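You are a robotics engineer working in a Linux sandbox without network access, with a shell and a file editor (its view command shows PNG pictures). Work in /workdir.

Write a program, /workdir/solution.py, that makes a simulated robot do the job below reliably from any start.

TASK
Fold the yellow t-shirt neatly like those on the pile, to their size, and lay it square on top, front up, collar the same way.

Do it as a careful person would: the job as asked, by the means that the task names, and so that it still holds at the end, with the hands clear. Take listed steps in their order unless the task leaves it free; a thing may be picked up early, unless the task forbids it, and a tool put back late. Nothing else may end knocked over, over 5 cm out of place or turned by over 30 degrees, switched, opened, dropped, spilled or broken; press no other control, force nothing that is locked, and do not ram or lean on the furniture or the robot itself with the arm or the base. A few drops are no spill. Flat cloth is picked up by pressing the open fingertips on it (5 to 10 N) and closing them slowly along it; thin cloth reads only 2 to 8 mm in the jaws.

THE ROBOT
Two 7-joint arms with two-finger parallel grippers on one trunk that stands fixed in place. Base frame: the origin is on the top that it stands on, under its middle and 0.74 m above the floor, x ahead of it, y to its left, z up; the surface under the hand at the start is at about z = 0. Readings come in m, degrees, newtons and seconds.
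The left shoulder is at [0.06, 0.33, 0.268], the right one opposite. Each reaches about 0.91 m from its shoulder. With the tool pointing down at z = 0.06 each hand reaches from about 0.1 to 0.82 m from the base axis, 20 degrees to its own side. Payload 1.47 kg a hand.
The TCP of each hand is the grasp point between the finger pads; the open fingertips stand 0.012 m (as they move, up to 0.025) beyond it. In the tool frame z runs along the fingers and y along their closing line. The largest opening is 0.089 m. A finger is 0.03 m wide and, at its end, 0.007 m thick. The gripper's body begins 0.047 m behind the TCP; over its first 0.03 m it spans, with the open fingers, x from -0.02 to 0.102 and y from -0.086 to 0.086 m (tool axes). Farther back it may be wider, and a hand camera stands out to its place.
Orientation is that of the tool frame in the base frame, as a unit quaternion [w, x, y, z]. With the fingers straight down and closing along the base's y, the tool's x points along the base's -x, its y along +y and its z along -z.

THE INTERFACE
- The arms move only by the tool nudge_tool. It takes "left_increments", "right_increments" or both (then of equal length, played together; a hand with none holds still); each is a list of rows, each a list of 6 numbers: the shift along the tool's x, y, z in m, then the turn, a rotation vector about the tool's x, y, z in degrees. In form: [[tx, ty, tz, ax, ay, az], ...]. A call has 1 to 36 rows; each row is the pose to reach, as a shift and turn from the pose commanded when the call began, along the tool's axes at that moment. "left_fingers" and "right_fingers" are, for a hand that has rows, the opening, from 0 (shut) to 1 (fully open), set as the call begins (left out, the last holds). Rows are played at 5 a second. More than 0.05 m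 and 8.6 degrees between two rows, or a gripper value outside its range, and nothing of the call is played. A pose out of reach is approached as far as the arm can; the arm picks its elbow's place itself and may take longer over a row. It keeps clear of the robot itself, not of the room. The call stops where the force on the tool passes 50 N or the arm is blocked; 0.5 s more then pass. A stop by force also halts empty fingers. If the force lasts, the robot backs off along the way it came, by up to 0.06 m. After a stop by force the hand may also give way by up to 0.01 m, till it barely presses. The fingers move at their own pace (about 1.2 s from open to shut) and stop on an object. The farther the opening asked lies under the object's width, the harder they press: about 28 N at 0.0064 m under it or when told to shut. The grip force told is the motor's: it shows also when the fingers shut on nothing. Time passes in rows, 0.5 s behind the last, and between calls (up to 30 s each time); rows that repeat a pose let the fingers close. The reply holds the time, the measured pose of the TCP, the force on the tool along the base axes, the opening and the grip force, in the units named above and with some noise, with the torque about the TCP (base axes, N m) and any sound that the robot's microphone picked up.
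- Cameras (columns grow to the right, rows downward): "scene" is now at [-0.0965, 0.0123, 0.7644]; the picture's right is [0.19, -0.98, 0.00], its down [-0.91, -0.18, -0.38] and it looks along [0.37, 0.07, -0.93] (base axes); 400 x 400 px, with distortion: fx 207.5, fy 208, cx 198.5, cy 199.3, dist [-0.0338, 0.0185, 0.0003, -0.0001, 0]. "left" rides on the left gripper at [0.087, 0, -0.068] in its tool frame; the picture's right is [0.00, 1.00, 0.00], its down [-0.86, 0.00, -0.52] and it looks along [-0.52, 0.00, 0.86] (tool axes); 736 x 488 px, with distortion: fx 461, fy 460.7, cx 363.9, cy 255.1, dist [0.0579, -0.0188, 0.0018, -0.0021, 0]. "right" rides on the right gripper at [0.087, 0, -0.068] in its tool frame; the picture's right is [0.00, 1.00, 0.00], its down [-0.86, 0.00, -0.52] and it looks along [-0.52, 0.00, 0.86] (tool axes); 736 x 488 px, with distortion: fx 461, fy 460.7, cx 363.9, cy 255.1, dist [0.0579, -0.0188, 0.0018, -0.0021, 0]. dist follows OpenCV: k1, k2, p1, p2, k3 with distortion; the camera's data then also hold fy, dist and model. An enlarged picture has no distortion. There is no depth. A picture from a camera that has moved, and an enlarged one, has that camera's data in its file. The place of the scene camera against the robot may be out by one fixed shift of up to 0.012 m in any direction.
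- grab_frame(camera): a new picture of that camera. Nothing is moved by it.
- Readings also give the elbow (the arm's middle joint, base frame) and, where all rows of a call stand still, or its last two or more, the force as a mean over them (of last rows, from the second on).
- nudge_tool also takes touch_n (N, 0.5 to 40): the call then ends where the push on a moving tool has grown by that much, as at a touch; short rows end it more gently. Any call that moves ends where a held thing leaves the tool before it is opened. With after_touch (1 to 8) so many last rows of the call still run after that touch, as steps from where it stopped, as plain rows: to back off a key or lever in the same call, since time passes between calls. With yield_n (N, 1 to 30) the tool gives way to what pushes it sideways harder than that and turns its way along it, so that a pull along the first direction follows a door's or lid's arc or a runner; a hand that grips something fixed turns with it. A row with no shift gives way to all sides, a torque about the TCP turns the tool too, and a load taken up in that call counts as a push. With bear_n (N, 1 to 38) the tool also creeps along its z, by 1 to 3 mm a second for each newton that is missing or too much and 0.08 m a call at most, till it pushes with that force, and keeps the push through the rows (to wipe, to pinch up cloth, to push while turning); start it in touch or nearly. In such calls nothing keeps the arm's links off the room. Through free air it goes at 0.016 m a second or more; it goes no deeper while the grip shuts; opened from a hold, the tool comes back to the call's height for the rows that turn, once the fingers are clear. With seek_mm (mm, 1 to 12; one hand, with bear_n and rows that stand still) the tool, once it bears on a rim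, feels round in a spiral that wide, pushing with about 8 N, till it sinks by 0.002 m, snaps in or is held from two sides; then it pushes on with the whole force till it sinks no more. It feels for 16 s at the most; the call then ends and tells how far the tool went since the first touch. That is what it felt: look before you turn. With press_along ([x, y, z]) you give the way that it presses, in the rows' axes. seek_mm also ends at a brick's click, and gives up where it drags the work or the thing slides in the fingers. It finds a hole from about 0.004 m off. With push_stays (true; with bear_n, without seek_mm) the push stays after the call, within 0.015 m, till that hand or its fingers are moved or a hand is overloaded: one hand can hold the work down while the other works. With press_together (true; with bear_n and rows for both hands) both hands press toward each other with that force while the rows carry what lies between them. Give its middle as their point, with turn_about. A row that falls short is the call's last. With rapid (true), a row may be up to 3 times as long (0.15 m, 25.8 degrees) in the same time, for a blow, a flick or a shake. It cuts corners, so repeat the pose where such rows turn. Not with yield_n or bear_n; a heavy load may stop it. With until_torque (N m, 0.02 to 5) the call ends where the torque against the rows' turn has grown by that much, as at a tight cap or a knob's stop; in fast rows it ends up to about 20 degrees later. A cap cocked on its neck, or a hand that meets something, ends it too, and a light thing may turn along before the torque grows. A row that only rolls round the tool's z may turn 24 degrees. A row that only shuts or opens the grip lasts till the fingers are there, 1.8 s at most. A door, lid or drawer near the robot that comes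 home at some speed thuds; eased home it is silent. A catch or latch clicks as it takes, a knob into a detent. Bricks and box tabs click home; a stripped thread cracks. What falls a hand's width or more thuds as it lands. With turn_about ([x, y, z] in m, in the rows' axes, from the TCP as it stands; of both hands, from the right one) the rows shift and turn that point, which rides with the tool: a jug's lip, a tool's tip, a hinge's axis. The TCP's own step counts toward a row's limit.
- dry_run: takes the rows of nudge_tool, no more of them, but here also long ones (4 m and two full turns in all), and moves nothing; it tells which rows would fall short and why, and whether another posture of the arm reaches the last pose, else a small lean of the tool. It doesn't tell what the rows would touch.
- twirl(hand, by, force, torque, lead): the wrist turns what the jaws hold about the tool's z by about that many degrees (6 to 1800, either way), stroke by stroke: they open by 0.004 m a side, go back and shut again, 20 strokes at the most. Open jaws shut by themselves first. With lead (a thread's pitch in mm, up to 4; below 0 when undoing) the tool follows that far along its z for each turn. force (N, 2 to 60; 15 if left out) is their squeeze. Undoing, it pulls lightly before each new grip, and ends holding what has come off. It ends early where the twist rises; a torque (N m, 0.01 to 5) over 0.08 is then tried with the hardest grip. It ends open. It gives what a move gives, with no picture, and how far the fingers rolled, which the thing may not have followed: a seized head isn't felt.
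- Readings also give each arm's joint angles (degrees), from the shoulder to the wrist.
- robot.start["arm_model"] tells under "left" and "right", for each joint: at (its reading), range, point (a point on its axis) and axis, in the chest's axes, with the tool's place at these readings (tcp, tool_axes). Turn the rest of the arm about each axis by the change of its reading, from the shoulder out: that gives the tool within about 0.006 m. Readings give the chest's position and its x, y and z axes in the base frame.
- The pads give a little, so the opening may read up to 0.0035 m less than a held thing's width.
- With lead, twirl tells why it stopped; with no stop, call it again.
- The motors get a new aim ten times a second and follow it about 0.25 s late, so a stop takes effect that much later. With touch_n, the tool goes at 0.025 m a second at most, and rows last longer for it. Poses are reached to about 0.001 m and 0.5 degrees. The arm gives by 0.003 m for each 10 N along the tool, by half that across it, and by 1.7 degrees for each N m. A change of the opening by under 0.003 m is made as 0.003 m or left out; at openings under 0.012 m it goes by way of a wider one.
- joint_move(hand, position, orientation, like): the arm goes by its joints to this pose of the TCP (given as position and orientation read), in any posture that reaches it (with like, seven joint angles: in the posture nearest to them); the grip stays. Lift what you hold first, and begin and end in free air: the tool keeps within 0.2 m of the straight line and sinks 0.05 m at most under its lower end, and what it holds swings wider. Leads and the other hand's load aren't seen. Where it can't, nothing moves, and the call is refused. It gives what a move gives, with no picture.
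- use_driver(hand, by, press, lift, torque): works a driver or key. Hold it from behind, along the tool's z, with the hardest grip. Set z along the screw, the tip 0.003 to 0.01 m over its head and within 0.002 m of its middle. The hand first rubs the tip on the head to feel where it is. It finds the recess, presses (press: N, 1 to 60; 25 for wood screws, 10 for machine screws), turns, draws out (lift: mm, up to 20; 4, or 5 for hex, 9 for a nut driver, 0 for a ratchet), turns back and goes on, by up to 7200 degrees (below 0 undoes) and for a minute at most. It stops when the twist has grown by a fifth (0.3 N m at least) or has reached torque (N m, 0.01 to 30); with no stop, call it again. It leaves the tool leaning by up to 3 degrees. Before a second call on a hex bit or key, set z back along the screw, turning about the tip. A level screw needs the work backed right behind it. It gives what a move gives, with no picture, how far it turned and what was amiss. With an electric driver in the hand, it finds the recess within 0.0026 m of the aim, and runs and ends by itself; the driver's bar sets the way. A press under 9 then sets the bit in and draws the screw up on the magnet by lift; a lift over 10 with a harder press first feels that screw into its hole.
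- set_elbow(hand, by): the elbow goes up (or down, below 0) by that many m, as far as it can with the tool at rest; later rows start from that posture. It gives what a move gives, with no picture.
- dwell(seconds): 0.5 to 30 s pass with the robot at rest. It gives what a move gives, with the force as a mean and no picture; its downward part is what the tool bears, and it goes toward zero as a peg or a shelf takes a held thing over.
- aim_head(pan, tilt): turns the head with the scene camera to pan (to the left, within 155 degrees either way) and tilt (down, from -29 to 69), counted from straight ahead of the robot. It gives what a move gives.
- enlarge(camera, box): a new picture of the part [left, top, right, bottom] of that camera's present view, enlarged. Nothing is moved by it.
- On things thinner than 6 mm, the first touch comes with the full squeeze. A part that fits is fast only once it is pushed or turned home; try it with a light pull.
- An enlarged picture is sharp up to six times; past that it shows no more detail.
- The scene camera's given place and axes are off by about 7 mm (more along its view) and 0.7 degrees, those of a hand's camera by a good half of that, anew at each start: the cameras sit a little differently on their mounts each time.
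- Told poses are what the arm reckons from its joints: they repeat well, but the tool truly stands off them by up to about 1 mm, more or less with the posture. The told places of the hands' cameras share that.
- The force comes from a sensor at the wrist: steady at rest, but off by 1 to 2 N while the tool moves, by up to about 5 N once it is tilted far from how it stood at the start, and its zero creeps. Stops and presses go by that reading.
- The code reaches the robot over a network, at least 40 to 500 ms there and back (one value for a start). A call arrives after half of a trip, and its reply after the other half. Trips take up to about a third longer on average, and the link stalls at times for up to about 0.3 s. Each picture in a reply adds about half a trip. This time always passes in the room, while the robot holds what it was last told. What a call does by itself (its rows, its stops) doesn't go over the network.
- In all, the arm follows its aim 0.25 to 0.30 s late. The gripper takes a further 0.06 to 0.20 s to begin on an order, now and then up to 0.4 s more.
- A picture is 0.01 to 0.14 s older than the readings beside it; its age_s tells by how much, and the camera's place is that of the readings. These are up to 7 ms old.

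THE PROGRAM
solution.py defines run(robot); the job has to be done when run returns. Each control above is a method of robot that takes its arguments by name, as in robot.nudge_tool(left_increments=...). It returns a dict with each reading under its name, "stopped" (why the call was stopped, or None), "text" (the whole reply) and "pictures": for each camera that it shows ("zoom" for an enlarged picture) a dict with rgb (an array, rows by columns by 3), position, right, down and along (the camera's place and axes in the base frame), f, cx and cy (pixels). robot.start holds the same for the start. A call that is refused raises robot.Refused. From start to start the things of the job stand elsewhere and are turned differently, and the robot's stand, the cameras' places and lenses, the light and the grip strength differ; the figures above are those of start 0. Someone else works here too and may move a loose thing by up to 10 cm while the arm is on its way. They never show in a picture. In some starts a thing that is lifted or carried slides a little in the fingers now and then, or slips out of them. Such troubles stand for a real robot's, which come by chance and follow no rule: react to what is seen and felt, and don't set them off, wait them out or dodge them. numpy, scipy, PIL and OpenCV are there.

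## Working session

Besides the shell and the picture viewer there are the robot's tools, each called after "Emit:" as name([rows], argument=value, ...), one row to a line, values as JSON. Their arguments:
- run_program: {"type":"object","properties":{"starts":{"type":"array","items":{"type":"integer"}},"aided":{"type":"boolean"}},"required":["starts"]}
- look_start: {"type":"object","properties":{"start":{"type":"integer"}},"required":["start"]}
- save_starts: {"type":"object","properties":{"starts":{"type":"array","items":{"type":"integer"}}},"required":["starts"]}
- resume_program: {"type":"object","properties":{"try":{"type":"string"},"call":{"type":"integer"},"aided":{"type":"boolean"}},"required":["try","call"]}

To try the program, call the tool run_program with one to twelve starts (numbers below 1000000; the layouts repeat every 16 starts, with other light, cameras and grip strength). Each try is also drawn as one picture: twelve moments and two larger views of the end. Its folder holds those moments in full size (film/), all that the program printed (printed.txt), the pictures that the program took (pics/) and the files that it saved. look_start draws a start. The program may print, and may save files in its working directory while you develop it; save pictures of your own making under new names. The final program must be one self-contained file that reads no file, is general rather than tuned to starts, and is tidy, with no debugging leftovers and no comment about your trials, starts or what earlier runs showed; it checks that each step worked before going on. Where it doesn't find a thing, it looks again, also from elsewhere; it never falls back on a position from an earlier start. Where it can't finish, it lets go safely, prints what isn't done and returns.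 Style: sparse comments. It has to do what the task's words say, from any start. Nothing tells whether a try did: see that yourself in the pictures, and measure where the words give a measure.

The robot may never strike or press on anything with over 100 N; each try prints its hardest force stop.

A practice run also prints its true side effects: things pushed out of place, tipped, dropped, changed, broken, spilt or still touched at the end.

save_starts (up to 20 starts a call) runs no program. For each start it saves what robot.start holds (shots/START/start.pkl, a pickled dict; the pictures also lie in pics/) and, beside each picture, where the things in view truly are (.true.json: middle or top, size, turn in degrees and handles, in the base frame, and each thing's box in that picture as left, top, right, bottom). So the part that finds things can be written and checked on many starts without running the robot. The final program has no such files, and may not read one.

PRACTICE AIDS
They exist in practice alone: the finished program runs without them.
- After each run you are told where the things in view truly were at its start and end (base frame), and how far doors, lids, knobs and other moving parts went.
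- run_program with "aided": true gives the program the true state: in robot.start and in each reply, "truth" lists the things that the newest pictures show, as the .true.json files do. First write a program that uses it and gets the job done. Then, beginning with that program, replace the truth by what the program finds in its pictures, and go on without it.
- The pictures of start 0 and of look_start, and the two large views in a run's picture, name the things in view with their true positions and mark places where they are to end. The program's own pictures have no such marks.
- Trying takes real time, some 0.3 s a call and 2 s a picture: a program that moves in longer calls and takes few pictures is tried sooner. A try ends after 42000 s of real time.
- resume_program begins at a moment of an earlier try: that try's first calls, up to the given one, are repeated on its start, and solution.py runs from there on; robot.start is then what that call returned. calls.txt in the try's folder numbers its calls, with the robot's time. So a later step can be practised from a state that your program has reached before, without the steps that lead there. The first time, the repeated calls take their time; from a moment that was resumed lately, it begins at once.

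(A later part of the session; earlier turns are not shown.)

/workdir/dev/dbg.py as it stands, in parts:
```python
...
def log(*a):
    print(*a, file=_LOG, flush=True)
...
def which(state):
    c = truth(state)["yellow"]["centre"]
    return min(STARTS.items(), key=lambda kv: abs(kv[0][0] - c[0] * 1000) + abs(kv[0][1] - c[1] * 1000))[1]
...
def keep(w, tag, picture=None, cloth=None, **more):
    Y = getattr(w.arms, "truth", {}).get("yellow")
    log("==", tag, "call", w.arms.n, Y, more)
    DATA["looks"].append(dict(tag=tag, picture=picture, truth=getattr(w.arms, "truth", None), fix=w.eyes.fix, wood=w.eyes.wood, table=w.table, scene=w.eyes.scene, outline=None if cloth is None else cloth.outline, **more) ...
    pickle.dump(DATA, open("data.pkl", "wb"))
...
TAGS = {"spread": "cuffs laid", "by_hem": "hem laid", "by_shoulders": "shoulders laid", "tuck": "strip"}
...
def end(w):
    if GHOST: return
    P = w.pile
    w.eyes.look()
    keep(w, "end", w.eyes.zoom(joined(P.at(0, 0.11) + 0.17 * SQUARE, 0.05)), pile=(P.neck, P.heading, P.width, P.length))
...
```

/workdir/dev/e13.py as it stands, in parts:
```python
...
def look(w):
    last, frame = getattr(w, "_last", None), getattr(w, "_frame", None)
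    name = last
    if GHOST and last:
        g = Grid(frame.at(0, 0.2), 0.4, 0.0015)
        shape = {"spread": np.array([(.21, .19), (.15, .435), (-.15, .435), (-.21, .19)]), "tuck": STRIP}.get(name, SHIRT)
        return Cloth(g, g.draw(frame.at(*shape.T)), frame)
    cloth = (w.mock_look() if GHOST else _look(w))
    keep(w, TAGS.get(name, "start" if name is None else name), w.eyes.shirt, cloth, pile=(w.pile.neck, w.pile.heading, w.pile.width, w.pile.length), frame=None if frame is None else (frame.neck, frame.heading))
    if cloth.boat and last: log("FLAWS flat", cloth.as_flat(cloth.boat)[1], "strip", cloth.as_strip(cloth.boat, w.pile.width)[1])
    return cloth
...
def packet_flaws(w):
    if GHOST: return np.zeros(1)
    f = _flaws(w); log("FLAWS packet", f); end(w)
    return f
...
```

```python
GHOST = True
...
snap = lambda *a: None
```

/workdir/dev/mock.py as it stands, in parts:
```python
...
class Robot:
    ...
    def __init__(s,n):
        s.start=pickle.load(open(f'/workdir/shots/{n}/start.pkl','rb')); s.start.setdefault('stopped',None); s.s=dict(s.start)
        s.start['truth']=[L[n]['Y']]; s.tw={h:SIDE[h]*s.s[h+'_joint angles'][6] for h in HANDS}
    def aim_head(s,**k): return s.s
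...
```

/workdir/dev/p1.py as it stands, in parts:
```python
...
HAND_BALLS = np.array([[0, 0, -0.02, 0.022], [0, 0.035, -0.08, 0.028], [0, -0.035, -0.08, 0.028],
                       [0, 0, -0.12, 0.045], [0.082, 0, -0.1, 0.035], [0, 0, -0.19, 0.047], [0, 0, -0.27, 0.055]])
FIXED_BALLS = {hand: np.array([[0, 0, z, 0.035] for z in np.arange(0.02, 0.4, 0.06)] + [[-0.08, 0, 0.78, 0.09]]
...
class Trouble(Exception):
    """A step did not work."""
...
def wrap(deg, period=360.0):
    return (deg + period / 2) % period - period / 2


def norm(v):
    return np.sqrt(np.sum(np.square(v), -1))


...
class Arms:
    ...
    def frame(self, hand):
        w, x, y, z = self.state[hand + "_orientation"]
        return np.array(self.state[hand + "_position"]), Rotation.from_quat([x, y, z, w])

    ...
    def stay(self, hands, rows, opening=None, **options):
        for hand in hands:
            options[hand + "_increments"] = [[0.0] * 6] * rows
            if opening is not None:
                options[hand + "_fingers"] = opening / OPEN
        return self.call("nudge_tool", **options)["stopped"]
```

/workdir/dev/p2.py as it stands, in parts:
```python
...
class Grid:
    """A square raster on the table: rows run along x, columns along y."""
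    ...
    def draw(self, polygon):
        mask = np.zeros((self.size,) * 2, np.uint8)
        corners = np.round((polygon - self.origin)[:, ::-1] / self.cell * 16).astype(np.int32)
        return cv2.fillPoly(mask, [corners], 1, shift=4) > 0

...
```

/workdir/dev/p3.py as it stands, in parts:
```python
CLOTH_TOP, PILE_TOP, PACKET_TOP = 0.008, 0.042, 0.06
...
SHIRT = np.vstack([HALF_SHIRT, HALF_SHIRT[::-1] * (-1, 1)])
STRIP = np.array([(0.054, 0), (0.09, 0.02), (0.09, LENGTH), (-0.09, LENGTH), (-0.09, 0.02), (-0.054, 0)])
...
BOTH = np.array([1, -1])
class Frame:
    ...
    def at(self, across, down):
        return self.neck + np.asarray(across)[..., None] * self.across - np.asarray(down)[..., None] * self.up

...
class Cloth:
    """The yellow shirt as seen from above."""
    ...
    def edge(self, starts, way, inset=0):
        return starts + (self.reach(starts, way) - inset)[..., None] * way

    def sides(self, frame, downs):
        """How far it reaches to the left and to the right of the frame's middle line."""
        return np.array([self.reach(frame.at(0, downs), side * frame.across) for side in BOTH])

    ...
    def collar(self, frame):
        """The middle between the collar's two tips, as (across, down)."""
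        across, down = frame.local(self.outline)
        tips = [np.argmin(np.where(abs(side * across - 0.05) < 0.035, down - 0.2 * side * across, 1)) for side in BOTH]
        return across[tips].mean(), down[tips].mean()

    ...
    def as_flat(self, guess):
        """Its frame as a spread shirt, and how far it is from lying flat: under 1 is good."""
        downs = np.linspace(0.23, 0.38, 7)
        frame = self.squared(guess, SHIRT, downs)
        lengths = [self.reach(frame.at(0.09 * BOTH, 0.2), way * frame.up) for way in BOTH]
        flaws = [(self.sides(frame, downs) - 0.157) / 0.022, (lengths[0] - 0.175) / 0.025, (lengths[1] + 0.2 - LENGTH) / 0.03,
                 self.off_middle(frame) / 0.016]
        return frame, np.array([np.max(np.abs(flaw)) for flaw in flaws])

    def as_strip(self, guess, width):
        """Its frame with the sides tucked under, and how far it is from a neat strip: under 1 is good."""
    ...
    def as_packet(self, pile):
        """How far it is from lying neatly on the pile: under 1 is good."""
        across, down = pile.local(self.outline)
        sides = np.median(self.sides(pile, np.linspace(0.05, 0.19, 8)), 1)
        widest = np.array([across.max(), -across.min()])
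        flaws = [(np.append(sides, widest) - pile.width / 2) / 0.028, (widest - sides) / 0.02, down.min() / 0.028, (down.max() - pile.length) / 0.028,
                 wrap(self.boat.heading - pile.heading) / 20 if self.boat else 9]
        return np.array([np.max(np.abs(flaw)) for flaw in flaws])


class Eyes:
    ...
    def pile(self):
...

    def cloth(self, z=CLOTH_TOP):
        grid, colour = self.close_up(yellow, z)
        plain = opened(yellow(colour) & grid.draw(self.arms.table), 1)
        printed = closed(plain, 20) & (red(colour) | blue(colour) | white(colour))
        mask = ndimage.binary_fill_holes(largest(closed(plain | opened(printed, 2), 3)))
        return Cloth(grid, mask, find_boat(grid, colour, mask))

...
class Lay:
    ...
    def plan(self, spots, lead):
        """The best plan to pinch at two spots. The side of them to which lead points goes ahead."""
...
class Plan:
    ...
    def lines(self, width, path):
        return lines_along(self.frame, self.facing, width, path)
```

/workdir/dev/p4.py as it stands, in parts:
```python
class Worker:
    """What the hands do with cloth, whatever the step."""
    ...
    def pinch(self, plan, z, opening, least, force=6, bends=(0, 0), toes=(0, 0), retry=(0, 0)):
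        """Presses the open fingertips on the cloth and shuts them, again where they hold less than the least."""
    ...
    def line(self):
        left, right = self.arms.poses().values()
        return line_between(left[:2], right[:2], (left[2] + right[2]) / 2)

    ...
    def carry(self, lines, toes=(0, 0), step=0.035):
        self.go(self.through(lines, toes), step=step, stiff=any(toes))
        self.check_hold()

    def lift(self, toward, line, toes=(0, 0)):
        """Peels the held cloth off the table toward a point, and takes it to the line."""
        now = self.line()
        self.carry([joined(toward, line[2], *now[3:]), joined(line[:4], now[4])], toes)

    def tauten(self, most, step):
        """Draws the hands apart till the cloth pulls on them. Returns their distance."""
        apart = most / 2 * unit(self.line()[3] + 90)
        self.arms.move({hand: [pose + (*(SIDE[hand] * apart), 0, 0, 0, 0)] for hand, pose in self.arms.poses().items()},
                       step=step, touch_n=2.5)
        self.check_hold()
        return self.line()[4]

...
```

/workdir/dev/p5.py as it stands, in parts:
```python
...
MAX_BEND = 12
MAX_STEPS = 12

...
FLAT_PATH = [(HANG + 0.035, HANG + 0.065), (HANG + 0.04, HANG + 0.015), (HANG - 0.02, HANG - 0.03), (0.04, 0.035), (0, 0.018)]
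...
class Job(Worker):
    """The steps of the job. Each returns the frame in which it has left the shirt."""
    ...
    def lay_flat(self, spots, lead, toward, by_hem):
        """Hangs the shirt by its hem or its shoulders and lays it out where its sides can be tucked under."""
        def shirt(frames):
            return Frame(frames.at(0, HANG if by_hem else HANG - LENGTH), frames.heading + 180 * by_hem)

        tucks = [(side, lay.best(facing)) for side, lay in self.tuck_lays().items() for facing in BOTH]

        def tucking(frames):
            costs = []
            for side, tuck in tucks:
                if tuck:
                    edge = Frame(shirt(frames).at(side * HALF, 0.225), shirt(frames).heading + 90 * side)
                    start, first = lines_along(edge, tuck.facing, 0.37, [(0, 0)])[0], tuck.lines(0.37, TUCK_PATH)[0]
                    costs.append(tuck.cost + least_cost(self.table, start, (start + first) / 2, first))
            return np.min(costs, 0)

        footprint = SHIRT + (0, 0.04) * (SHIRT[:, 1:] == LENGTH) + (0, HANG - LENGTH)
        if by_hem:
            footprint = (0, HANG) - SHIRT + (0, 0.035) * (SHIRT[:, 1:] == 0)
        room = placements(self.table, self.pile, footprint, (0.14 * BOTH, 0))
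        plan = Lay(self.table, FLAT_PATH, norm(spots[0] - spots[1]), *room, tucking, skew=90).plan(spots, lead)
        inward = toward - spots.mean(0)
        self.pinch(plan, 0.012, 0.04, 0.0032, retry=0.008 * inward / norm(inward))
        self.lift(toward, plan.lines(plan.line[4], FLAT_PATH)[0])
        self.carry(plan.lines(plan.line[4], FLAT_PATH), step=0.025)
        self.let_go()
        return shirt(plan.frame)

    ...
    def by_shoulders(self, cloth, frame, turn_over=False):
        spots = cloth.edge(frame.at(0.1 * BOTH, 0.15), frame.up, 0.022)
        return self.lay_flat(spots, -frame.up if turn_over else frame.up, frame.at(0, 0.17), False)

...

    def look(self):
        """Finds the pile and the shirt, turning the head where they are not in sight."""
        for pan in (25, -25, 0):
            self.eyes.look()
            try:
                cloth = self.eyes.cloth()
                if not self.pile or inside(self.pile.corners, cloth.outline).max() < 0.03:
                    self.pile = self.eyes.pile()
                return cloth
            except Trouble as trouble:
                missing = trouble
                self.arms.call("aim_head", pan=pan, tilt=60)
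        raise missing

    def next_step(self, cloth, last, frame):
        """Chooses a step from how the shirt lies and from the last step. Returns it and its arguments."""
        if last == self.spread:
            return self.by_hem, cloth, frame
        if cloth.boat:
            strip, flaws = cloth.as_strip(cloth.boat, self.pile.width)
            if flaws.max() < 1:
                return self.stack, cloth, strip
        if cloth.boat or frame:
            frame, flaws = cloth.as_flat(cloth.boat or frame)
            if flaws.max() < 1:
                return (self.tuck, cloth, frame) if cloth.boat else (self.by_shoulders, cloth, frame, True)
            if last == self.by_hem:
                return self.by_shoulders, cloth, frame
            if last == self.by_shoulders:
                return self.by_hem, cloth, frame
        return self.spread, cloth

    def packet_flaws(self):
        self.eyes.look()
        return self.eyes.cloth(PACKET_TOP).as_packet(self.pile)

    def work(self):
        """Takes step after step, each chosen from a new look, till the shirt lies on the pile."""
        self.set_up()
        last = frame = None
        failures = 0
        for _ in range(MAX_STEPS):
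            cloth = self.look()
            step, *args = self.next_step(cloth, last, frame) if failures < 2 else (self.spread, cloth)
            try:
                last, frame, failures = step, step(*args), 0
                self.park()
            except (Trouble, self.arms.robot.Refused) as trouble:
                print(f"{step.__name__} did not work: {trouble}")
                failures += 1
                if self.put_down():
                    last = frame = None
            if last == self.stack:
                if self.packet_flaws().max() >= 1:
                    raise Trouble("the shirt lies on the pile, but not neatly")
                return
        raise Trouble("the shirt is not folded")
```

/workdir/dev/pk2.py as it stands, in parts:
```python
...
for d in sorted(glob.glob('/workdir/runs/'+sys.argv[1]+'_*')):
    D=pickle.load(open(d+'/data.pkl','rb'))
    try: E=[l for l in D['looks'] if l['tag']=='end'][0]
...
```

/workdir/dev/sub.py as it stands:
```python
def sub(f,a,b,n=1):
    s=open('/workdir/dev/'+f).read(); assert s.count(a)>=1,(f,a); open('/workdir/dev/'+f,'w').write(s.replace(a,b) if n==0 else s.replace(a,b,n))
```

```bash
cd /workdir/dev; cat > ed14.py <<'EOF'
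from sub import sub
sub('p3.py',"(self.sides(frame, downs) - 0.157) / 0.022,","(self.sides(frame, downs) - 0.157) / 0.028,")
sub('p3.py','''        flaws = [(np.append(sides, widest) - pile.width / 2) / 0.028, (widest - sides) / 0.02, down.min() / 0.028, (down.max() - pile.length) / 0.028,
                 wrap(self.boat.heading - pile.heading) / 20 if self.boat else 9]
        return np.array([np.max(np.abs(flaw)) for flaw in flaws])
''','''        misses = [*(sides - pile.width / 2), *(widest - pile.width / 2), *(widest - sides), down.min(), down.max() - pile.length]
        return np.abs([*np.divide(misses, 0.028), wrap(self.boat.heading - pile.heading) / 20 if self.boat else 9])
''')
sub('p5.py','''*room, tucking, skew=90).plan(spots, lead)
        inward = toward - spots.mean(0)
        self.pinch(plan, 0.012, 0.04, 0.0032, retry=0.008 * inward / norm(inward))
        self.lift(toward, plan.lines(plan.line[4], FLAT_PATH)[0])
        self.carry(plan.lines(plan.line[4], FLAT_PATH), step=0.025)
''','''*room, tucking, skew=90 * by_hem).plan(spots, lead)
        inward, width = toward - spots.mean(0), plan.line[4]
        self.pinch(plan, 0.012, 0.04 if by_hem else 0.03, 0.0032, retry=0.008 * inward / norm(inward))
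        self.lift(toward, plan.lines(width, FLAT_PATH)[0])
        if width < 0.21:
            width = self.tauten(0.25 - width, 0.006)
        self.carry(plan.lines(width, FLAT_PATH), step=0.025)
''')
sub('p5.py','''        spots = cloth.edge(frame.at(0.1 * BOTH, 0.15), frame.up, 0.022)
''','''        """Pinches beside the collar where the shirt is folded, so that the sleeves can drop out."""
        across = np.clip(cloth.sides(frame, 0.15).mean() - 0.035, 0.062, 0.1)
        spots = cloth.edge(frame.at(cloth.collar(frame)[0] + across * BOTH, 0.15), frame.up, 0.014)
''')
sub('p5.py','''    def look(self):
        """Finds the pile and the shirt, turning''','''    def look(self, height):
        """Finds the pile and the shirt, turning''')
sub('p5.py','cloth = self.eyes.cloth()','cloth = self.eyes.cloth(height)')
sub('p3.py','def cloth(self, z=CLOTH_TOP):','def cloth(self, z):')
sub('p5.py','''            if flaws.max() < 1:
                return self.stack, cloth, strip
''','''            if flaws.max() < 1:
                return self.stack, cloth, strip
            if last in (self.tuck, self.stack):
                return self.by_shoulders, cloth, frame
''')
sub('p5.py','''    def packet_flaws(self):
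        self.eyes.look()
        return self.eyes.cloth(PACKET_TOP).as_packet(self.pile)

''','')
sub('p5.py','''            cloth = self.look()
''','''            cloth = self.look(PACKET_TOP if last == self.stack else CLOTH_TOP)
            if last == self.stack and cloth.as_packet(self.pile).max() < 1:
                return
''')
sub('p5.py','''            if last == self.stack:
                if self.packet_flaws().max() >= 1:
                    raise Trouble("the shirt lies on the pile, but not neatly")
                return
        raise Trouble("the shirt is not folded")''','''        raise Trouble("the shirt does not lie neatly folded on the pile")''')
sub('p5.py','MAX_STEPS = 12','MAX_STEPS = 13')
EOF
python3 ed14.py; sed -n '/def look(self, height)/,$p' p5.py
```

```text
    def look(self, height):
        """Finds the pile and the shirt, turning the head where they are not in sight."""
        for pan in (25, -25, 0):
            self.eyes.look()
            try:
                cloth = self.eyes.cloth(height)
                if not self.pile or inside(self.pile.corners, cloth.outline).max() < 0.03:
                    self.pile = self.eyes.pile()
                return cloth
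            except Trouble as trouble:
                missing = trouble
                self.arms.call("aim_head", pan=pan, tilt=60)
        raise missing

    def next_step(self, cloth, last, frame):
        """Chooses a step from how the shirt lies and from the last step. Returns it and its arguments."""
        if last == self.spread:
            return self.by_hem, cloth, frame
        if cloth.boat:
            strip, flaws = cloth.as_strip(cloth.boat, self.pile.width)
            if flaws.max() < 1:
                return self.stack, cloth, strip
            if last in (self.tuck, self.stack):
                return self.by_shoulders, cloth, frame
        if cloth.boat or frame:
            frame, flaws = cloth.as_flat(cloth.boat or frame)
            if flaws.max() < 1:
                return (self.tuck, cloth, frame) if cloth.boat else (self.by_shoulders, cloth, frame, True)
            if last == self.by_hem:
                return self.by_shoulders, cloth, frame
            if last == self.by_shoulders:
                return self.by_hem, cloth, frame
        return self.spread, cloth

    def work(self):
        """Takes step after step, each chosen from a new look, till the shirt lies on the pile."""
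        self.set_up()
        last = frame = None
        failures = 0
        for _ in range(MAX_STEPS):
            cloth = self.look(PACKET_TOP if last == self.stack else CLOTH_TOP)
            if last == self.stack and cloth.as_packet(self.pile).max() < 1:
                return
            step, *args = self.next_step(cloth, last, frame) if failures < 2 else (self.spread, cloth)
            try:
                last, frame, failures = step, step(*args), 0
                self.park()
            except (Trouble, self.arms.robot.Refused) as trouble:
                print(f"{step.__name__} did not work: {trouble}")
                failures += 1
                if self.put_down():
                    last = frame = None
        raise Trouble("the shirt does not lie neatly folded on the pile")
```

```bash
cd /workdir/dev; cat > log.py <<'EOF'


_look, _next, _run = Job.look, Job.next_step, run
def look(w, height):
    name, frame = getattr(w, "_last", None), getattr(w, "_frame", None)
    if time.time() - _T0 > 15000: raise Trouble("experiment out of time")
    if GHOST and name:
        g = Grid(frame.at(0, 0.2), 0.4, 0.0015)
        shape = {"spread": np.array([(.21, .19), (.15, .435), (-.15, .435), (-.21, .19)]), "tuck": STRIP, "stack": np.minimum(STRIP, 0.23)}.get(name, SHIRT)
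        if name == "by_shoulders" and w._narrow: shape = SHIRT * (0.75, 1)
        return Cloth(g, g.draw(frame.at(*shape.T)), frame)
    cloth = (w.mock_look() if GHOST else _look(w, height))
    keep(w, TAGS.get(name, "start" if name is None else name), w.eyes.shirt, cloth, pile=(w.pile.neck, w.pile.heading, w.pile.width, w.pile.length), frame=None if frame is None else (frame.neck, frame.heading))
    if name == "stack": log("FLAWS packet", _packet(cloth, w.pile)); end(w)
    elif cloth.boat and name: log("FLAWS flat", cloth.as_flat(cloth.boat)[1], "strip", cloth.as_strip(cloth.boat, w.pile.width)[1])
    return cloth
Job.look = look
_packet = Cloth.as_packet
def traced(name):
    f = getattr(Job, name)
    def step(w, *a):
        log("STEP", name); w._narrow = getattr(w, "_last", None) in ("tuck", "stack"); w._now = name
        try:
            frame = f(w, *a)
        except Exception as e:
            log("TROUBLE", name, repr(e)); w._last = "failed " + name; raise
        w._last, w._frame = name, frame
        DATA.setdefault('frames', []).append((name, frame.neck, frame.heading))
        return frame
    step.__name__ = name
    setattr(Job, name, step)
for _n in ("spread", "by_hem", "by_shoulders", "tuck", "stack"): traced(_n)
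def run(robot):
    try:
        _run(robot)
    except Exception as e:
        log(traceback.format_exc()); print("crashed", e)
    finally:
        pickle.dump(DATA, open("data.pkl", "wb"))
EOF
cat > inject.py <<'EOF'
MODES = {0: "flat", 8: "flat", 12: "flat", 2: "strip", 6: "strip", 13: "strip", 9: "strip", 3: "packet", 7: "packet", 15: "packet", 11: "packet", 5: "slip"}
PENDING = []
_work = Job.work
def work(w):
    PENDING[:] = [MODES.get(which(w.arms.robot.start))]; log("MODE", PENDING); print(PENDING)
    _work(w)
Job.work = work
def next_step(w, cloth, last, frame):
    step, *args = _next(w, cloth, last, frame)
    if PENDING == ["flat"] and step == w.tuck: PENDING.clear(); return w.by_shoulders, *args
    if PENDING == ["strip"] and step == w.stack: PENDING.clear(); return w.by_shoulders, cloth, frame
    return step, *args
Job.next_step = next_step
def as_packet(cloth, pile):
    if PENDING == ["packet"]: PENDING.clear(); return np.array([9])
    return _packet(cloth, pile)
Cloth.as_packet = as_packet
_lift = Worker.lift
def lift(w, *a):
    _lift(w, *a)
    if w._now == "by_shoulders" and not GHOST: snap(w)
    if PENDING == ["slip"] and w._now == "by_hem":
        PENDING.clear(); w.arms.stay(["left"], 2, 0.03); w.arms.stay(["left"], 2, 0)
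Worker.lift = lift
EOF
cat log.py inject.py > e14.py; sed -i "s/s.start\['truth'\]=\[L\[n\]\['Y'\]\]/s.start['truth']=[L[n]['Y']]/" mock.py; (python3 mock.py e14.py 0 8 12 2 6 13 > /tmp/a.txt 2>&1 & python3 mock.py e14.py 9 3 7 15 11 > /tmp/b.txt 2>&1; wait); cat /tmp/a.txt /tmp/b.txt | grep -v "LEANS" | cut -c1-220
```

```text
['flat']
The shirt lies folded on the pile.
0 sim 162 cpu 41
   STEP spread   PLAN cost 0.205 [ 0.259  0.19   0.    43.752  0.215] {'left': -90, 'right': -90} [ 0.64 -0.18] 0.0 1.0 crowd 0.002 cpu 1.1
   STEP by_hem   PLAN cost 0.401 [ 0.447 -0.18   0.     0.     0.236] {'left': 0, 'right': 0} [0.48 0.36] 90.0 -1.0 crowd 0.010 cpu 1.2
   STEP by_shoulders   PLAN cost 0.456 [  0.481   0.002   0.    -89.734   0.2  ] {'left': 90, 'right': 90} [0.6  0.28] 40.0 1.0 crowd 0.030 cpu 2.3
   STEP tuck   PLAN cost 0.332 [  0.41    0.221   0.    -49.993   0.373] {'left': -90, 'right': 90} [0.38 0.24] 150.0 -1.0 crowd 0.001 cpu 1.6
   PLAN cost 0.344 [  0.509   0.103   0.    -49.993   0.373] {'left': -90, 'right': 90} [0.5  0.16] -40.0 1.0 crowd 0.001 cpu 1.7
   STEP stack   PLAN cost 0.321 [ 0.423  0.2    0.    59.941  0.138] {'left': 89, 'right': -90} [ 0.13  -0.158] 180.0 -1.0 crowd 0.000 cpu 0.0
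   WORST lean 39 right 62
['flat']
The shirt lies folded on the pile.
8 sim 163 cpu 35
   STEP spread   PLAN cost 0.010 [ 0.303 -0.203  0.    25.786  0.214] {'left': -89, 'right': -89} [ 0.3  -0.28] -170.0 -1.0 crowd 0.000 cpu 0.8
   STEP by_hem   PLAN cost 0.339 [ 0.491 -0.247  0.     9.549  0.236] {'left': 0, 'right': 0} [ 0.42 -0.44] -70.0 1.0 crowd 0.017 cpu 1.1
   STEP by_shoulders   PLAN cost 0.514 [  0.297  -0.103   0.    -69.725   0.2  ] {'left': 90, 'right': 90} [ 0.18 -0.2 ] -180.0 -1.0 crowd 0.004 cpu 2.4
   STEP tuck   PLAN cost 0.493 [ 0.363 -0.277  0.    89.892  0.373] {'left': -89, 'right': 90} [ 0.4  -0.26] -180.0 -1.0 crowd 0.005 cpu 2.9
   PLAN cost 0.222 [ 0.363 -0.123  0.    89.892  0.373] {'left': -90, 'right': 90} [ 0.48 -0.24] 30.0 1.0 crowd 0.005 cpu 2.9
   STEP stack   PLAN cost 0.135 [  0.437  -0.28    0.    -60.147   0.139] {'left': 89, 'right': -90} [0.411 0.073] 328.0 1.0 crowd 0.000 cpu 0.0
   WORST lean 44 left 28
['flat']
The shirt lies folded on the pile.
12 sim 179 cpu 62
      FAULTS [0.    0.    0.    0.    0.    0.    0.022 0.    0.   ] {'l': [0.39, 0.04, 0.28, -180.0, 0.0, 0.0], 'r': [0.42, -0.33, 0.24, -175.43, 0.12, 3.41]} #1 {} rows=2 t=1.1 real=76 
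   STEP spread   PLAN cost 0.081 [ 0.266 -0.051  0.    36.301  0.216] {'left': -89, 'right': -90} [ 0.2 -0.3] -180.0 -1.0 crowd 0.000 cpu 0.5
   STEP by_hem   PLAN cost 1.036 [ 0.393 -0.299  0.     0.     0.236] {'left': 0, 'right': 0} [ 0.36 -0.4 ] -80.0 1.0 crowd 0.029 cpu 1.2
   STEP by_shoulders   PLAN cost 1.186 [  0.299  -0.047   0.    -80.088   0.2  ] {'left': -89, 'right': 270} [0.32 0.12] 100.0 -1.0 crowd 0.112 cpu 2.4
      FAULTS [0.    0.    0.    0.    0.021 0.    0.    0.    0.035] {'r': [0.29, -0.13, 0.27, 53.04, -0.13, 7.4]} #33 {} rows=29 t=81.5 real=100 
      FAULTS [0.    0.    0.    0.    0.015 0.    0.    0.    0.014] {'r': [0.28, -0.12, 0.26, 87.24, -1.5, 6.64]} #34 {} rows=22 t=86.6 real=100 
   STEP tuck   PLAN cost 0.911 [ 0.277 -0.073  0.     9.956  0.373] {'left': -89, 'right': 90} [ 0.28 -0.1 ] -160.0 -1.0 crowd 0.005 cpu 0.9
   PLAN cost 0.775 [ 0.428 -0.047  0.     9.956  0.373] {'left': -90, 'right': 90} [ 0.38 -0.06] 20.0 1.0 crowd 0.004 cpu 0.9
   STEP stack   PLAN cost 0.655 [  0.331  -0.092   0.    -69.921   0.138] {'left': 89, 'right': 90} [0.37 0.28] 2.0 1.0 crowd 0.000 cpu 0.0
      FAULTS [0.    0.019 0.    0.    0.    0.    0.    0.    0.   ] {'l': [0.15, 0.34, 0.26, 96.11, -50.1, -23.67], 'r': [0.16, 0.2, 0.26, 91.92, -0.63, 18.15]} #68 {} rows=20 t=161.8 real=138 
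   WORST lean 39 left 43
['strip']
The shirt lies folded on the pile.
2 sim 226 cpu 59
   STEP spread   PLAN cost 0.015 [ 0.373  0.005  0.    11.327  0.213] {'left': 89, 'right': 89} [ 0.3  -0.28] -180.0 -1.0 crowd 0.000 cpu 0.6
   STEP by_hem   PLAN cost 0.579 [ 0.493 -0.279  0.     0.     0.236] {'left': 0, 'right': 0} [ 0.46 -0.28] -60.0 1.0 crowd 0.007 cpu 1.2
   STEP tuck   PLAN cost 0.539 [ 0.308 -0.17   0.    29.844  0.373] {'left': -89, 'right': 89} [ 0.3 -0.1] -150.0 -1.0 crowd 0.006 cpu 1.1
   PLAN cost 0.536 [ 0.441 -0.093  0.    29.844  0.373] {'left': -89, 'right': 89} [ 0.4  -0.06] 50.0 1.0 crowd 0.000 cpu 1.2
   STEP by_shoulders   PLAN cost 0.619 [  0.205   0.029   0.    -40.462   0.124] {'left': 89, 'right': 90} [0.16 0.  ] 150.0 -1.0 crowd 0.006 cpu 1.2
   STEP by_hem   PLAN cost 0.562 [  0.479  -0.184   0.    -30.152   0.172] {'left': 0, 'right': 0} [ 0.46 -0.3 ] -60.0 1.0 crowd 0.007 cpu 1.3
   STEP tuck   PLAN cost 0.539 [ 0.308 -0.19   0.    29.844  0.373] {'left': -89, 'right': 90} [ 0.3 -0.1] -150.0 -1.0 crowd 0.006 cpu 1.2
   PLAN cost 0.537 [ 0.441 -0.113  0.    29.844  0.373] {'left': -90, 'right': 90} [ 0.4  -0.06] 50.0 1.0 crowd 0.000 cpu 1.2
   STEP stack   PLAN cost 0.529 [  0.374  -0.112   0.    -40.034   0.138] {'left': 90, 'right': -90} [0.388 0.264] 344.0 1.0 crowd 0.000 cpu 0.0
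      FAULTS [0.   0.   0.   0.   0.   0.01 0.   0.   0.  ] {'l': [0.2, 0.39, 0.26, 74.0, -30.57, 0.93], 'r': [0.16, 0.26, 0.26, -85.69, -22.11, 5.76]} #94 {} rows=8 t=206.8 real=198 
   WORST lean 33 left 57
['strip']
The shirt lies folded on the pile.
6 sim 217 cpu 48
   STEP spread   PLAN cost 0.054 [ 0.296 -0.147  0.    85.427  0.214] {'left': -89, 'right': -89} [0.56 0.06] 50.0 1.0 crowd 0.002 cpu 1.2
   STEP by_hem   PLAN cost 0.096 [ 0.436 -0.088  0.    50.048  0.237] {'left': 0, 'right': 0} [0.26 0.1 ] 140.0 -1.0 crowd 0.005 cpu 1.2
   STEP tuck   PLAN cost 0.069 [ 0.441  0.049  0.    50.103  0.372] {'left': -89, 'right': -90} [0.48 0.  ] 60.0 1.0 crowd 0.000 cpu 1.2
   PLAN cost 0.063 [ 0.342 -0.069  0.    50.102  0.374] {'left': -90, 'right': -89} [ 0.46 -0.14] -120.0 -1.0 crowd 0.000 cpu 1.3
   STEP by_shoulders   PLAN cost 0.196 [  0.668  -0.193   0.    -29.538   0.124] {'left': 89, 'right': -90} [ 0.56 -0.02] 0.0 1.0 crowd 0.004 cpu 1.3
   STEP by_hem   PLAN cost 0.123 [ 0.192 -0.02   0.     0.     0.171] {'left': 0, 'right': 0} [0.26 0.12] 140.0 -1.0 crowd 0.005 cpu 1.2
   STEP tuck   PLAN cost 0.072 [ 0.441  0.069  0.    50.103  0.372] {'left': -90, 'right': -90} [0.48 0.  ] 60.0 1.0 crowd 0.000 cpu 1.3
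   PLAN cost 0.066 [ 0.342 -0.049  0.    50.102  0.374] {'left': -90, 'right': -90} [ 0.46 -0.14] -120.0 -1.0 crowd 0.000 cpu 1.4
   STEP stack   PLAN cost 0.072 [  0.477  -0.084   0.    -29.835   0.139] {'left': -90, 'right': -90} [ 0.335 -0.435] 211.0 -1.0 crowd 0.000 cpu 0.0
   WORST lean 35 left 20
['strip']
The shirt lies folded on the pile.
13 sim 221 cpu 62
   STEP spread   PLAN cost 0.274 [ 0.21   0.154  0.    48.734  0.216] {'left': -90, 'right': -90} [ 0.66 -0.16] 0.0 1.0 crowd 0.005 cpu 1.2
   STEP by_hem   PLAN cost 0.267 [ 0.467 -0.16   0.     0.     0.236] {'left': 0, 'right': 0} [0.48 0.36] 90.0 -1.0 crowd 0.005 cpu 1.4
   STEP tuck   PLAN cost 0.212 [0.557 0.188 0.    0.108 0.373] {'left': -90, 'right': 90} [0.5 0.1] 60.0 1.0 crowd 0.004 cpu 1.7
   PLAN cost 0.218 [0.403 0.188 0.    0.108 0.373] {'left': -90, 'right': 89} [ 0.42 -0.04] -120.0 -1.0 crowd 0.004 cpu 1.7
   STEP by_shoulders   PLAN cost 0.380 [  0.65   -0.052   0.    -29.538   0.124] {'left': -90, 'right': -89} [0.48 0.36] 60.0 1.0 crowd 0.011 cpu 1.4
   STEP by_hem   PLAN cost 0.325 [ 0.295  0.041  0.    60.164  0.171] {'left': -180, 'right': 0} [0.26 0.16] 160.0 -1.0 crowd 0.005 cpu 2.8
   STEP tuck   PLAN cost 0.289 [ 0.448  0.174  0.    69.826  0.374] {'left': -90, 'right': 90} [0.5 0.1] 60.0 1.0 crowd 0.004 cpu 3.6
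   PLAN cost 0.214 [ 0.394  0.029  0.    69.827  0.372] {'left': -89, 'right': 89} [ 0.42 -0.02] -120.0 -1.0 crowd 0.003 cpu 3.8
   STEP stack   PLAN cost 0.194 [  0.437   0.036   0.    -29.835   0.139] {'left': 89, 'right': -90} [ 0.172 -0.158] 180.0 -1.0 crowd 0.000 cpu 0.0
   WORST lean 34 left 5
['strip']
The shirt lies folded on the pile.
9 sim 227 cpu 43
   STEP spread   PLAN cost 0.100 [ 0.209 -0.176  0.    36.809  0.215] {'left': -90, 'right': -90} [ 0.26 -0.36] -180.0 -1.0 crowd 0.000 cpu 0.6
   STEP by_hem   PLAN cost 0.726 [ 0.453 -0.36   0.     0.     0.236] {'left': 0, 'right': 0} [ 0.42 -0.42] -80.0 1.0 crowd 0.049 cpu 1.1
   STEP tuck   PLAN cost 0.566 [ 0.315 -0.264  0.     9.956  0.373] {'left': -90, 'right': 89} [ 0.34 -0.24] -180.0 -1.0 crowd 0.005 cpu 1.0
   PLAN cost 0.544 [ 0.467 -0.237  0.     9.956  0.373] {'left': -89, 'right': 90} [ 0.46 -0.26] 20.0 1.0 crowd 0.000 cpu 1.0
   STEP by_shoulders   PLAN cost 0.851 [  0.335  -0.086   0.    110.      0.124] {'left': -89, 'right': -90} [0.42 0.38] 60.0 1.0 crowd 0.075 cpu 2.4
   STEP by_hem   PLAN cost 0.732 [ 0.235  0.061  0.    60.164  0.171] {'left': -180, 'right': 0} [ 0.36 -0.46] -90.0 -1.0 crowd 0.004 cpu 2.4
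   STEP tuck   PLAN cost 0.589 [ 0.283 -0.289  0.    -0.109  0.373] {'left': -90, 'right': 90} [ 0.34 -0.24] -180.0 -1.0 crowd 0.005 cpu 0.9
   PLAN cost 0.544 [ 0.437 -0.288  0.    -0.109  0.373] {'left': -89, 'right': 90} [ 0.46 -0.26] 20.0 1.0 crowd 0.000 cpu 0.9
   STEP stack   PLAN cost 0.448 [  0.411  -0.292   0.    -69.921   0.138] {'left': 90, 'right': -90} [0.321 0.11 ] 348.0 1.0 crowd 0.000 cpu 0.0
   WORST lean 45 left 31
['packet']
The shirt lies folded on the pile.
3 sim 269 cpu 42
   STEP spread   PLAN cost 0.015 [ 0.287 -0.122  0.    24.253  0.214] {'left': -89, 'right': -89} [ 0.26 -0.32] -170.0 -1.0 crowd 0.000 cpu 0.6
   STEP by_hem   PLAN cost 0.366 [ 0.451 -0.287  0.     9.549  0.236] {'left': 0, 'right': 0} [ 0.44 -0.34] -70.0 1.0 crowd 0.004 cpu 1.2
   STEP tuck   PLAN cost 0.309 [ 0.309 -0.206  0.    20.178  0.372] {'left': -90, 'right': 90} [ 0.32 -0.12] -120.0 -1.0 crowd 0.006 cpu 1.1
   PLAN cost 0.307 [ 0.454 -0.152  0.    20.178  0.374] {'left': -90, 'right': 90} [ 0.44 -0.12] 40.0 1.0 crowd 0.002 cpu 1.1
   STEP stack   PLAN cost 0.264 [  0.404  -0.167   0.    -50.197   0.138] {'left': 89, 'right': -90} [0.424 0.262] 23.0 1.0 crowd 0.000 cpu 0.0
   STEP by_shoulders   PLAN cost 0.543 [ 0.253  0.188  0.    22.538  0.124] {'left': -90, 'right': 90} [ 0.2  -0.02] 130.0 -1.0 crowd 0.004 cpu 1.2
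      FAULTS [0.    0.    0.    0.    0.    0.    0.    0.    0.006] {'l': [0.46, -0.04, 0.46, -70.47, -2.87, -11.69], 'r': [0.42, -0.16, 0.46, 89.18, 5.24, 13.51]} #63 {} rows=13 t=152.5 real=71 
      FAULTS [0.    0.    0.    0.    0.    0.    0.    0.    0.035] {'l': [0.5, -0.19, 0.46, -87.92, 4.77, -32.55], 'r': [0.42, -0.29, 0.46, 65.61, -7.31, -11.06]} #64 {} rows=15 t=156.2 real=71 
   STEP by_hem   PLAN cost 0.351 [  0.437  -0.302   0.    -50.148   0.172] {'left': 0, 'right': 180} [ 0.44 -0.34] -70.0 1.0 crowd 0.004 cpu 1.1
   STEP tuck   PLAN cost 0.309 [ 0.309 -0.206  0.    20.178  0.372] {'left': -90, 'right': 90} [ 0.32 -0.12] -120.0 -1.0 crowd 0.006 cpu 1.2
   PLAN cost 0.307 [ 0.454 -0.152  0.    20.178  0.374] {'left': -90, 'right': 90} [ 0.44 -0.12] 40.0 1.0 crowd 0.002 cpu 1.2
   STEP stack   PLAN cost 0.264 [  0.404  -0.167   0.    -50.197   0.138] {'left': 89, 'right': -90} [0.424 0.262] 23.0 1.0 crowd 0.000 cpu 0.0
   WORST lean 56 left 73
['packet']
The shirt lies folded on the pile.
7 sim 267 cpu 98
   STEP spread   PLAN cost 0.037 [ 0.198 -0.092  0.    69.957  0.214] {'left': -90, 'right': -90} [0.52 0.08] 50.0 1.0 crowd 0.005 cpu 1.0
   STEP by_hem   PLAN cost 0.284 [ 0.396 -0.068  0.    50.048  0.237] {'left': 0, 'right': 0} [0.26 0.2 ] 130.0 -1.0 crowd 0.023 cpu 1.1
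   STEP tuck   PLAN cost 0.191 [ 0.429  0.118  0.    40.034  0.373] {'left': -90, 'right': -89} [0.52 0.  ] 60.0 1.0 crowd 0.000 cpu 1.0
   PLAN cost 0.245 [ 0.312  0.019  0.    40.034  0.374] {'left': -90, 'right': -89} [ 0.46 -0.14] -120.0 -1.0 crowd 0.000 cpu 1.0
   STEP stack   PLAN cost 0.174 [  0.48   -0.043   0.    -29.835   0.139] {'left': -90, 'right': -90} [ 0.336 -0.407] 243.0 -1.0 crowd 0.000 cpu 0.0
   STEP by_shoulders   PLAN cost 0.324 [ 0.42  -0.24   0.    63.     0.124] {'left': -90, 'right': 90} [0.54 0.  ] 0.0 1.0 crowd 0.005 cpu 2.3
      FAULTS [0.    0.    0.    0.    0.    0.    0.    0.    0.099] {'r': [0.48, -0.27, 0.18, 152.98, -3.08, -2.09]} #56 {} rows=28 t=143.4 real=146 
      FAULTS [0.    0.    0.    0.    0.    0.    0.    0.    0.096] {'l': [0.36, -0.21, 0.15, -26.99, 0.28, -0.85], 'r': [0.48, -0.27, 0.15, 152.99, -2.14, -1.17]} #57 {'left_fingers': 0.34, 'right_fingers': 0.34} 
      FAULTS [0.001 0.    0.    0.    0.    0.    0.    0.    0.089] {'l': [0.34, -0.27, 0.23, -26.74, -0.28, -2.65], 'r': [0.45, -0.32, 0.23, 153.26, -0.06, 1.55]} #58 {} rows=13 t=148.0 real=148 
      FAULTS [0.    0.    0.    0.    0.    0.    0.    0.    0.089] {'l': [0.22, -0.18, 0.46, -51.75, 0.25, -5.1], 'r': [0.29, -0.27, 0.46, 128.11, 1.3, -1.69]} #59 {} rows=5 t=149.7 real=148 
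      FAULTS [0.    0.    0.    0.    0.    0.    0.    0.    0.083] {'l': [0.2, -0.14, 0.46, -58.76, 0.85, -0.61], 'r': [0.26, -0.24, 0.46, 121.11, -3.39, -1.8]} #60 {} rows=4 t=151.2 real=148 
      FAULTS [0.    0.    0.    0.    0.    0.    0.    0.    0.084] {'l': [0.15, -0.03, 0.46, -74.67, 0.79, -1.01], 'r': [0.19, -0.15, 0.46, 105.66, -3.12, -0.75]} #61 {} rows=3 t=152.5 real=148 
      FAULTS [0.   0.   0.   0.   0.   0.   0.   0.   0.09] {'l': [0.12, 0.04, 0.46, -86.83, 0.03, -1.73], 'r': [0.13, -0.08, 0.46, 93.16, -0.07, -0.32]} #62 {} rows=5 t=154.2 real=148 
      FAULTS [0.    0.    0.    0.    0.    0.    0.    0.    0.134] {'l': [0.11, 0.07, 0.46, -87.24, -4.63, -3.45], 'r': [0.11, -0.07, 0.46, 93.0, 2.54, 0.23]} #63 {} rows=5 t=155.9 real=148 
      FAULTS [0.002 0.    0.    0.    0.007 0.    0.    0.    0.002] {'l': [0.12, 0.11, 0.4, -84.01, -33.3, -10.41], 'r': [0.12, -0.11, 0.4, 96.26, -21.24, 2.24]} #64 {} rows=10 t=158.6 real=148 
   STEP by_hem   PLAN cost 0.311 [ 0.172 -0.     0.     0.     0.171] {'left': -180, 'right': 0} [0.18 0.  ] -180.0 -1.0 crowd 0.006 cpu 1.2
      FAULTS [0.    0.    0.    0.007 0.    0.    0.    0.    0.   ] {'l': [0.62, 0.11, 0.41, -169.83, 42.9, 30.33], 'r': [0.62, -0.11, 0.41, 0.0, 6.61, 2.71]} #76 {} rows=27 t=192.6 real=157 
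   STEP tuck   PLAN cost 0.193 [ 0.352  0.077  0.    90.108  0.373] {'left': -90, 'right': 90} [0.52 0.  ] 60.0 1.0 crowd 0.000 cpu 2.0
   PLAN cost 0.183 [ 0.351 -0.077  0.    90.108  0.373] {'left': -90, 'right': -90} [ 0.46 -0.14] -120.0 -1.0 crowd 0.000 cpu 2.0
   STEP stack   PLAN cost 0.173 [  0.477  -0.084   0.    -29.835   0.139] {'left': -89, 'right': -90} [ 0.336 -0.407] 243.0 -1.0 crowd 0.000 cpu 0.0
   WORST lean 42 left 85
['packet']
The shirt lies folded on the pile.
15 sim 256 cpu 54
   STEP spread   PLAN cost 0.146 [ 0.292  0.257  0.    30.812  0.214] {'left': 90, 'right': 90} [0.62 0.3 ] -10.0 1.0 crowd 0.001 cpu 1.1
   STEP by_hem   PLAN cost 0.247 [ 0.43   0.333  0.    -9.832  0.236] {'left': 0, 'right': 0} [0.44 0.46] 100.0 -1.0 crowd 0.005 cpu 1.3
   STEP tuck   PLAN cost 0.176 [0.545 0.305 0.    9.821 0.373] {'left': -89, 'right': 90} [0.56 0.12] 30.0 1.0 crowd 0.004 cpu 1.8
   PLAN cost 0.193 [0.393 0.278 0.    9.821 0.373] {'left': -90, 'right': 90} [0.42 0.08] -150.0 -1.0 crowd 0.003 cpu 1.7
   STEP stack   PLAN cost 0.165 [  0.504   0.103   0.    -59.785   0.138] {'left': 90, 'right': 90} [ 0.178 -0.073] 196.0 -1.0 crowd 0.000 cpu 0.0
   STEP by_shoulders   PLAN cost 0.419 [ 0.358 -0.02   0.    16.924  0.124] {'left': 90, 'right': 90} [0.58 0.14] -50.0 1.0 crowd 0.013 cpu 1.3
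   STEP by_hem   PLAN cost 0.362 [  0.344   0.422   0.    -49.914   0.171] {'left': 0, 'right': 180} [0.38 0.48] 120.0 -1.0 crowd 0.007 cpu 1.4
   STEP tuck   PLAN cost 0.211 [ 0.532  0.369  0.    29.852  0.375] {'left': -90, 'right': 90} [0.56 0.12] 30.0 1.0 crowd 0.004 cpu 1.7
   PLAN cost 0.214 [ 0.399  0.293  0.    29.852  0.374] {'left': -89, 'right': 90} [ 0.44 -0.02] -160.0 -1.0 crowd 0.004 cpu 1.8
   STEP stack   PLAN cost 0.165 [  0.504   0.103   0.    -59.785   0.138] {'left': 89, 'right': 90} [ 0.178 -0.073] 196.0 -1.0 crowd 0.000 cpu 0.0
   WORST lean 46 right 67
['packet']
The shirt lies folded on the pile.
11 sim 271 cpu 55
   STEP spread   PLAN cost 0.020 [ 0.305 -0.011  0.    19.773  0.212] {'left': 90, 'right': 90} [ 0.26 -0.36] -180.0 -1.0 crowd 0.000 cpu 0.7
   STEP by_hem   PLAN cost 0.677 [ 0.453 -0.36   0.     0.     0.236] {'left': 0, 'right': 0} [ 0.42 -0.36] -80.0 1.0 crowd 0.024 cpu 1.3
   STEP tuck   PLAN cost 0.606 [ 0.315 -0.204  0.     9.956  0.373] {'left': -90, 'right': 89} [ 0.28 -0.08] -150.0 -1.0 crowd 0.002 cpu 1.2
   PLAN cost 0.570 [ 0.467 -0.177  0.     9.956  0.373] {'left': -90, 'right': 90} [ 0.4  -0.04] 30.0 1.0 crowd 0.000 cpu 1.2
   STEP stack   PLAN cost 0.567 [  0.357  -0.08    0.    -60.147   0.139] {'left': 89, 'right': 89} [0.39  0.329] 2.0 1.0 crowd 0.000 cpu 0.0
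   STEP by_shoulders   PLAN cost 0.951 [0.204 0.323 0.    2.462 0.124] {'left': 90, 'right': 89} [0.22 0.04] 120.0 -1.0 crowd 0.007 cpu 1.3
   STEP by_hem   PLAN cost 0.637 [  0.404  -0.279   0.    -60.164   0.171] {'left': 0, 'right': 180} [ 0.42 -0.28] -70.0 1.0 crowd 0.023 cpu 2.7
   STEP tuck   PLAN cost 0.604 [ 0.289 -0.146  0.    20.178  0.372] {'left': -89, 'right': 89} [ 0.28 -0.08] -160.0 -1.0 crowd 0.001 cpu 1.2
   PLAN cost 0.568 [ 0.434 -0.092  0.    20.178  0.374] {'left': -90, 'right': 90} [ 0.4  -0.04] 30.0 1.0 crowd 0.000 cpu 1.2
   STEP stack   PLAN cost 0.567 [  0.357  -0.08    0.    -60.147   0.139] {'left': 90, 'right': 90} [0.39  0.329] 2.0 1.0 crowd 0.000 cpu 0.0
   WORST lean 48 left 81
```

```bash
cd /workdir/dev; python3 - <<'EOF'
from sub import sub
sub('p1.py','''[0, 0, -0.12, 0.045], [0.082, 0, -0.1, 0.035], [0, 0, -0.19, 0.047], [0, 0, -0.27, 0.055]])''','''[0, 0, -0.12, 0.045], [0.048, 0, -0.1, 0.03], [0.082, 0, -0.1, 0.035], [0, 0, -0.19, 0.047], [0, 0, -0.27, 0.055]])''')
sub('p5.py','- 0.035, 0.062, 0.1)','- 0.035, 0.065, 0.1)')
EOF
(python3 mock.py e14.py 2 6 13 12 > /tmp/a.txt 2>&1 & python3 mock.py e14.py 3 7 15 11 > /tmp/b.txt 2>&1; wait); cat /tmp/a.txt /tmp/b.txt | grep "FAULT\|sim\|by_shou\|stack\|rror\|Not" | cut -c1-200
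```

```text
2 sim 225 cpu 79
   STEP by_shoulders   PLAN cost 0.622 [  0.206   0.028   0.    -39.559   0.13 ] {'left': 90, 'right': 90} [0.16 0.  ] 150.0 -1.0 crowd 0.006 cpu 1.9
   STEP stack   PLAN cost 0.529 [  0.374  -0.112   0.    -40.034   0.138] {'left': 90, 'right': -90} [0.388 0.264] 344.0 1.0 crowd 0.000 cpu 0.0
      FAULTS [0.   0.   0.   0.   0.   0.01 0.   0.   0.  ] {'l': [0.2, 0.39, 0.26, 74.0, -30.57, 0.93], 'r': [0.16, 0.26, 0.26, -85.69, -22.11, 5.76]} #94 {} rows=8 t=206.6 real=79 
6 sim 217 cpu 73
   STEP by_shoulders   PLAN cost 0.191 [  0.666  -0.192   0.    -29.119   0.13 ] {'left': 90, 'right': -90} [ 0.56 -0.02] 0.0 1.0 crowd 0.004 cpu 1.8
   STEP stack   PLAN cost 0.072 [  0.477  -0.084   0.    -29.835   0.139] {'left': -90, 'right': -90} [ 0.335 -0.435] 211.0 -1.0 crowd 0.000 cpu 0.0
13 sim 220 cpu 83
   STEP by_shoulders   PLAN cost 0.382 [  0.649  -0.051   0.    -29.119   0.13 ] {'left': -90, 'right': -90} [0.48 0.36] 60.0 1.0 crowd 0.011 cpu 1.6
   STEP stack   PLAN cost 0.194 [  0.437   0.036   0.    -29.835   0.139] {'left': 89, 'right': -90} [ 0.172 -0.158] 180.0 -1.0 crowd 0.000 cpu 0.0
12 sim 179 cpu 57
      FAULTS [0.    0.    0.    0.    0.    0.    0.022 0.    0.   ] {'l': [0.39, 0.04, 0.28, -180.0, 0.0, 0.0], 'r': [0.42, -0.33, 0.24, -175.43, 0.12, 3.41]} #1 {} rows=2 t=1.1 real=236 
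   STEP by_shoulders   PLAN cost 1.186 [  0.299  -0.047   0.    -80.088   0.2  ] {'left': -89, 'right': 270} [0.32 0.12] 100.0 -1.0 crowd 0.112 cpu 2.8
      FAULTS [0.    0.    0.    0.    0.021 0.    0.    0.    0.035] {'r': [0.29, -0.13, 0.27, 53.04, -0.13, 7.4]} #33 {} rows=29 t=81.5 real=262 
      FAULTS [0.    0.    0.    0.    0.015 0.    0.    0.    0.014] {'r': [0.28, -0.12, 0.26, 87.24, -1.5, 6.64]} #34 {} rows=22 t=86.6 real=262 
   STEP stack   PLAN cost 0.655 [  0.331  -0.092   0.    -69.921   0.138] {'left': 89, 'right': 90} [0.37 0.28] 2.0 1.0 crowd 0.000 cpu 0.0
      FAULTS [0.    0.019 0.    0.    0.    0.    0.    0.    0.   ] {'l': [0.15, 0.34, 0.26, 96.11, -50.1, -23.67], 'r': [0.16, 0.2, 0.26, 91.92, -0.63, 18.15]} #68 {} rows=20 t=161.8 real=293 
3 sim 264 cpu 73
   STEP stack   PLAN cost 0.264 [  0.404  -0.167   0.    -50.197   0.138] {'left': 89, 'right': -90} [0.424 0.262] 23.0 1.0 crowd 0.000 cpu 0.0
   STEP by_shoulders   PLAN cost 0.547 [ 0.254  0.189  0.    23.     0.13 ] {'left': 90, 'right': 89} [ 0.2  -0.02] 130.0 -1.0 crowd 0.004 cpu 1.5
   STEP stack   PLAN cost 0.264 [  0.404  -0.167   0.    -50.197   0.138] {'left': 89, 'right': -90} [0.424 0.262] 23.0 1.0 crowd 0.000 cpu 0.0
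7 sim 261 cpu 66
   STEP stack   PLAN cost 0.174 [  0.48   -0.043   0.    -29.835   0.139] {'left': -90, 'right': -90} [ 0.336 -0.407] 243.0 -1.0 crowd 0.000 cpu 0.0
   STEP by_shoulders   PLAN cost 0.335 [ 0.419 -0.241  0.    63.     0.13 ] {'left': -89, 'right': -89} [0.54 0.  ] 0.0 1.0 crowd 0.005 cpu 3.7
      FAULTS [0.    0.    0.    0.007 0.    0.    0.    0.    0.   ] {'l': [0.62, 0.11, 0.41, -169.83, 42.9, 30.33], 'r': [0.62, -0.11, 0.41, 0.0, 6.61, 2.71]} #76 {} rows=27 t=186.8 real=130 
   STEP stack   PLAN cost 0.173 [  0.477  -0.084   0.    -29.835   0.139] {'left': -89, 'right': -90} [ 0.336 -0.407] 243.0 -1.0 crowd 0.000 cpu 0.0
15 sim 256 cpu 78
   STEP stack   PLAN cost 0.165 [  0.504   0.103   0.    -59.785   0.138] {'left': 90, 'right': 90} [ 0.178 -0.073] 196.0 -1.0 crowd 0.000 cpu 0.0
   STEP by_shoulders   PLAN cost 0.427 [ 0.356 -0.021  0.    16.441  0.13 ] {'left': 89, 'right': 90} [0.58 0.14] -50.0 1.0 crowd 0.013 cpu 1.8
   STEP stack   PLAN cost 0.165 [  0.504   0.103   0.    -59.785   0.138] {'left': 89, 'right': 90} [ 0.178 -0.073] 196.0 -1.0 crowd 0.000 cpu 0.0
11 sim 271 cpu 79
   STEP stack   PLAN cost 0.567 [  0.357  -0.08    0.    -60.147   0.139] {'left': 89, 'right': 89} [0.39  0.329] 2.0 1.0 crowd 0.000 cpu 0.0
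   STEP by_shoulders   PLAN cost 0.947 [0.206 0.323 0.    2.    0.13 ] {'left': 90, 'right': 90} [0.22 0.04] 120.0 -1.0 crowd 0.007 cpu 1.4
   STEP stack   PLAN cost 0.567 [  0.357  -0.08    0.    -60.147   0.139] {'left': 90, 'right': 90} [0.39  0.329] 2.0 1.0 crowd 0.000 cpu 0.0
```

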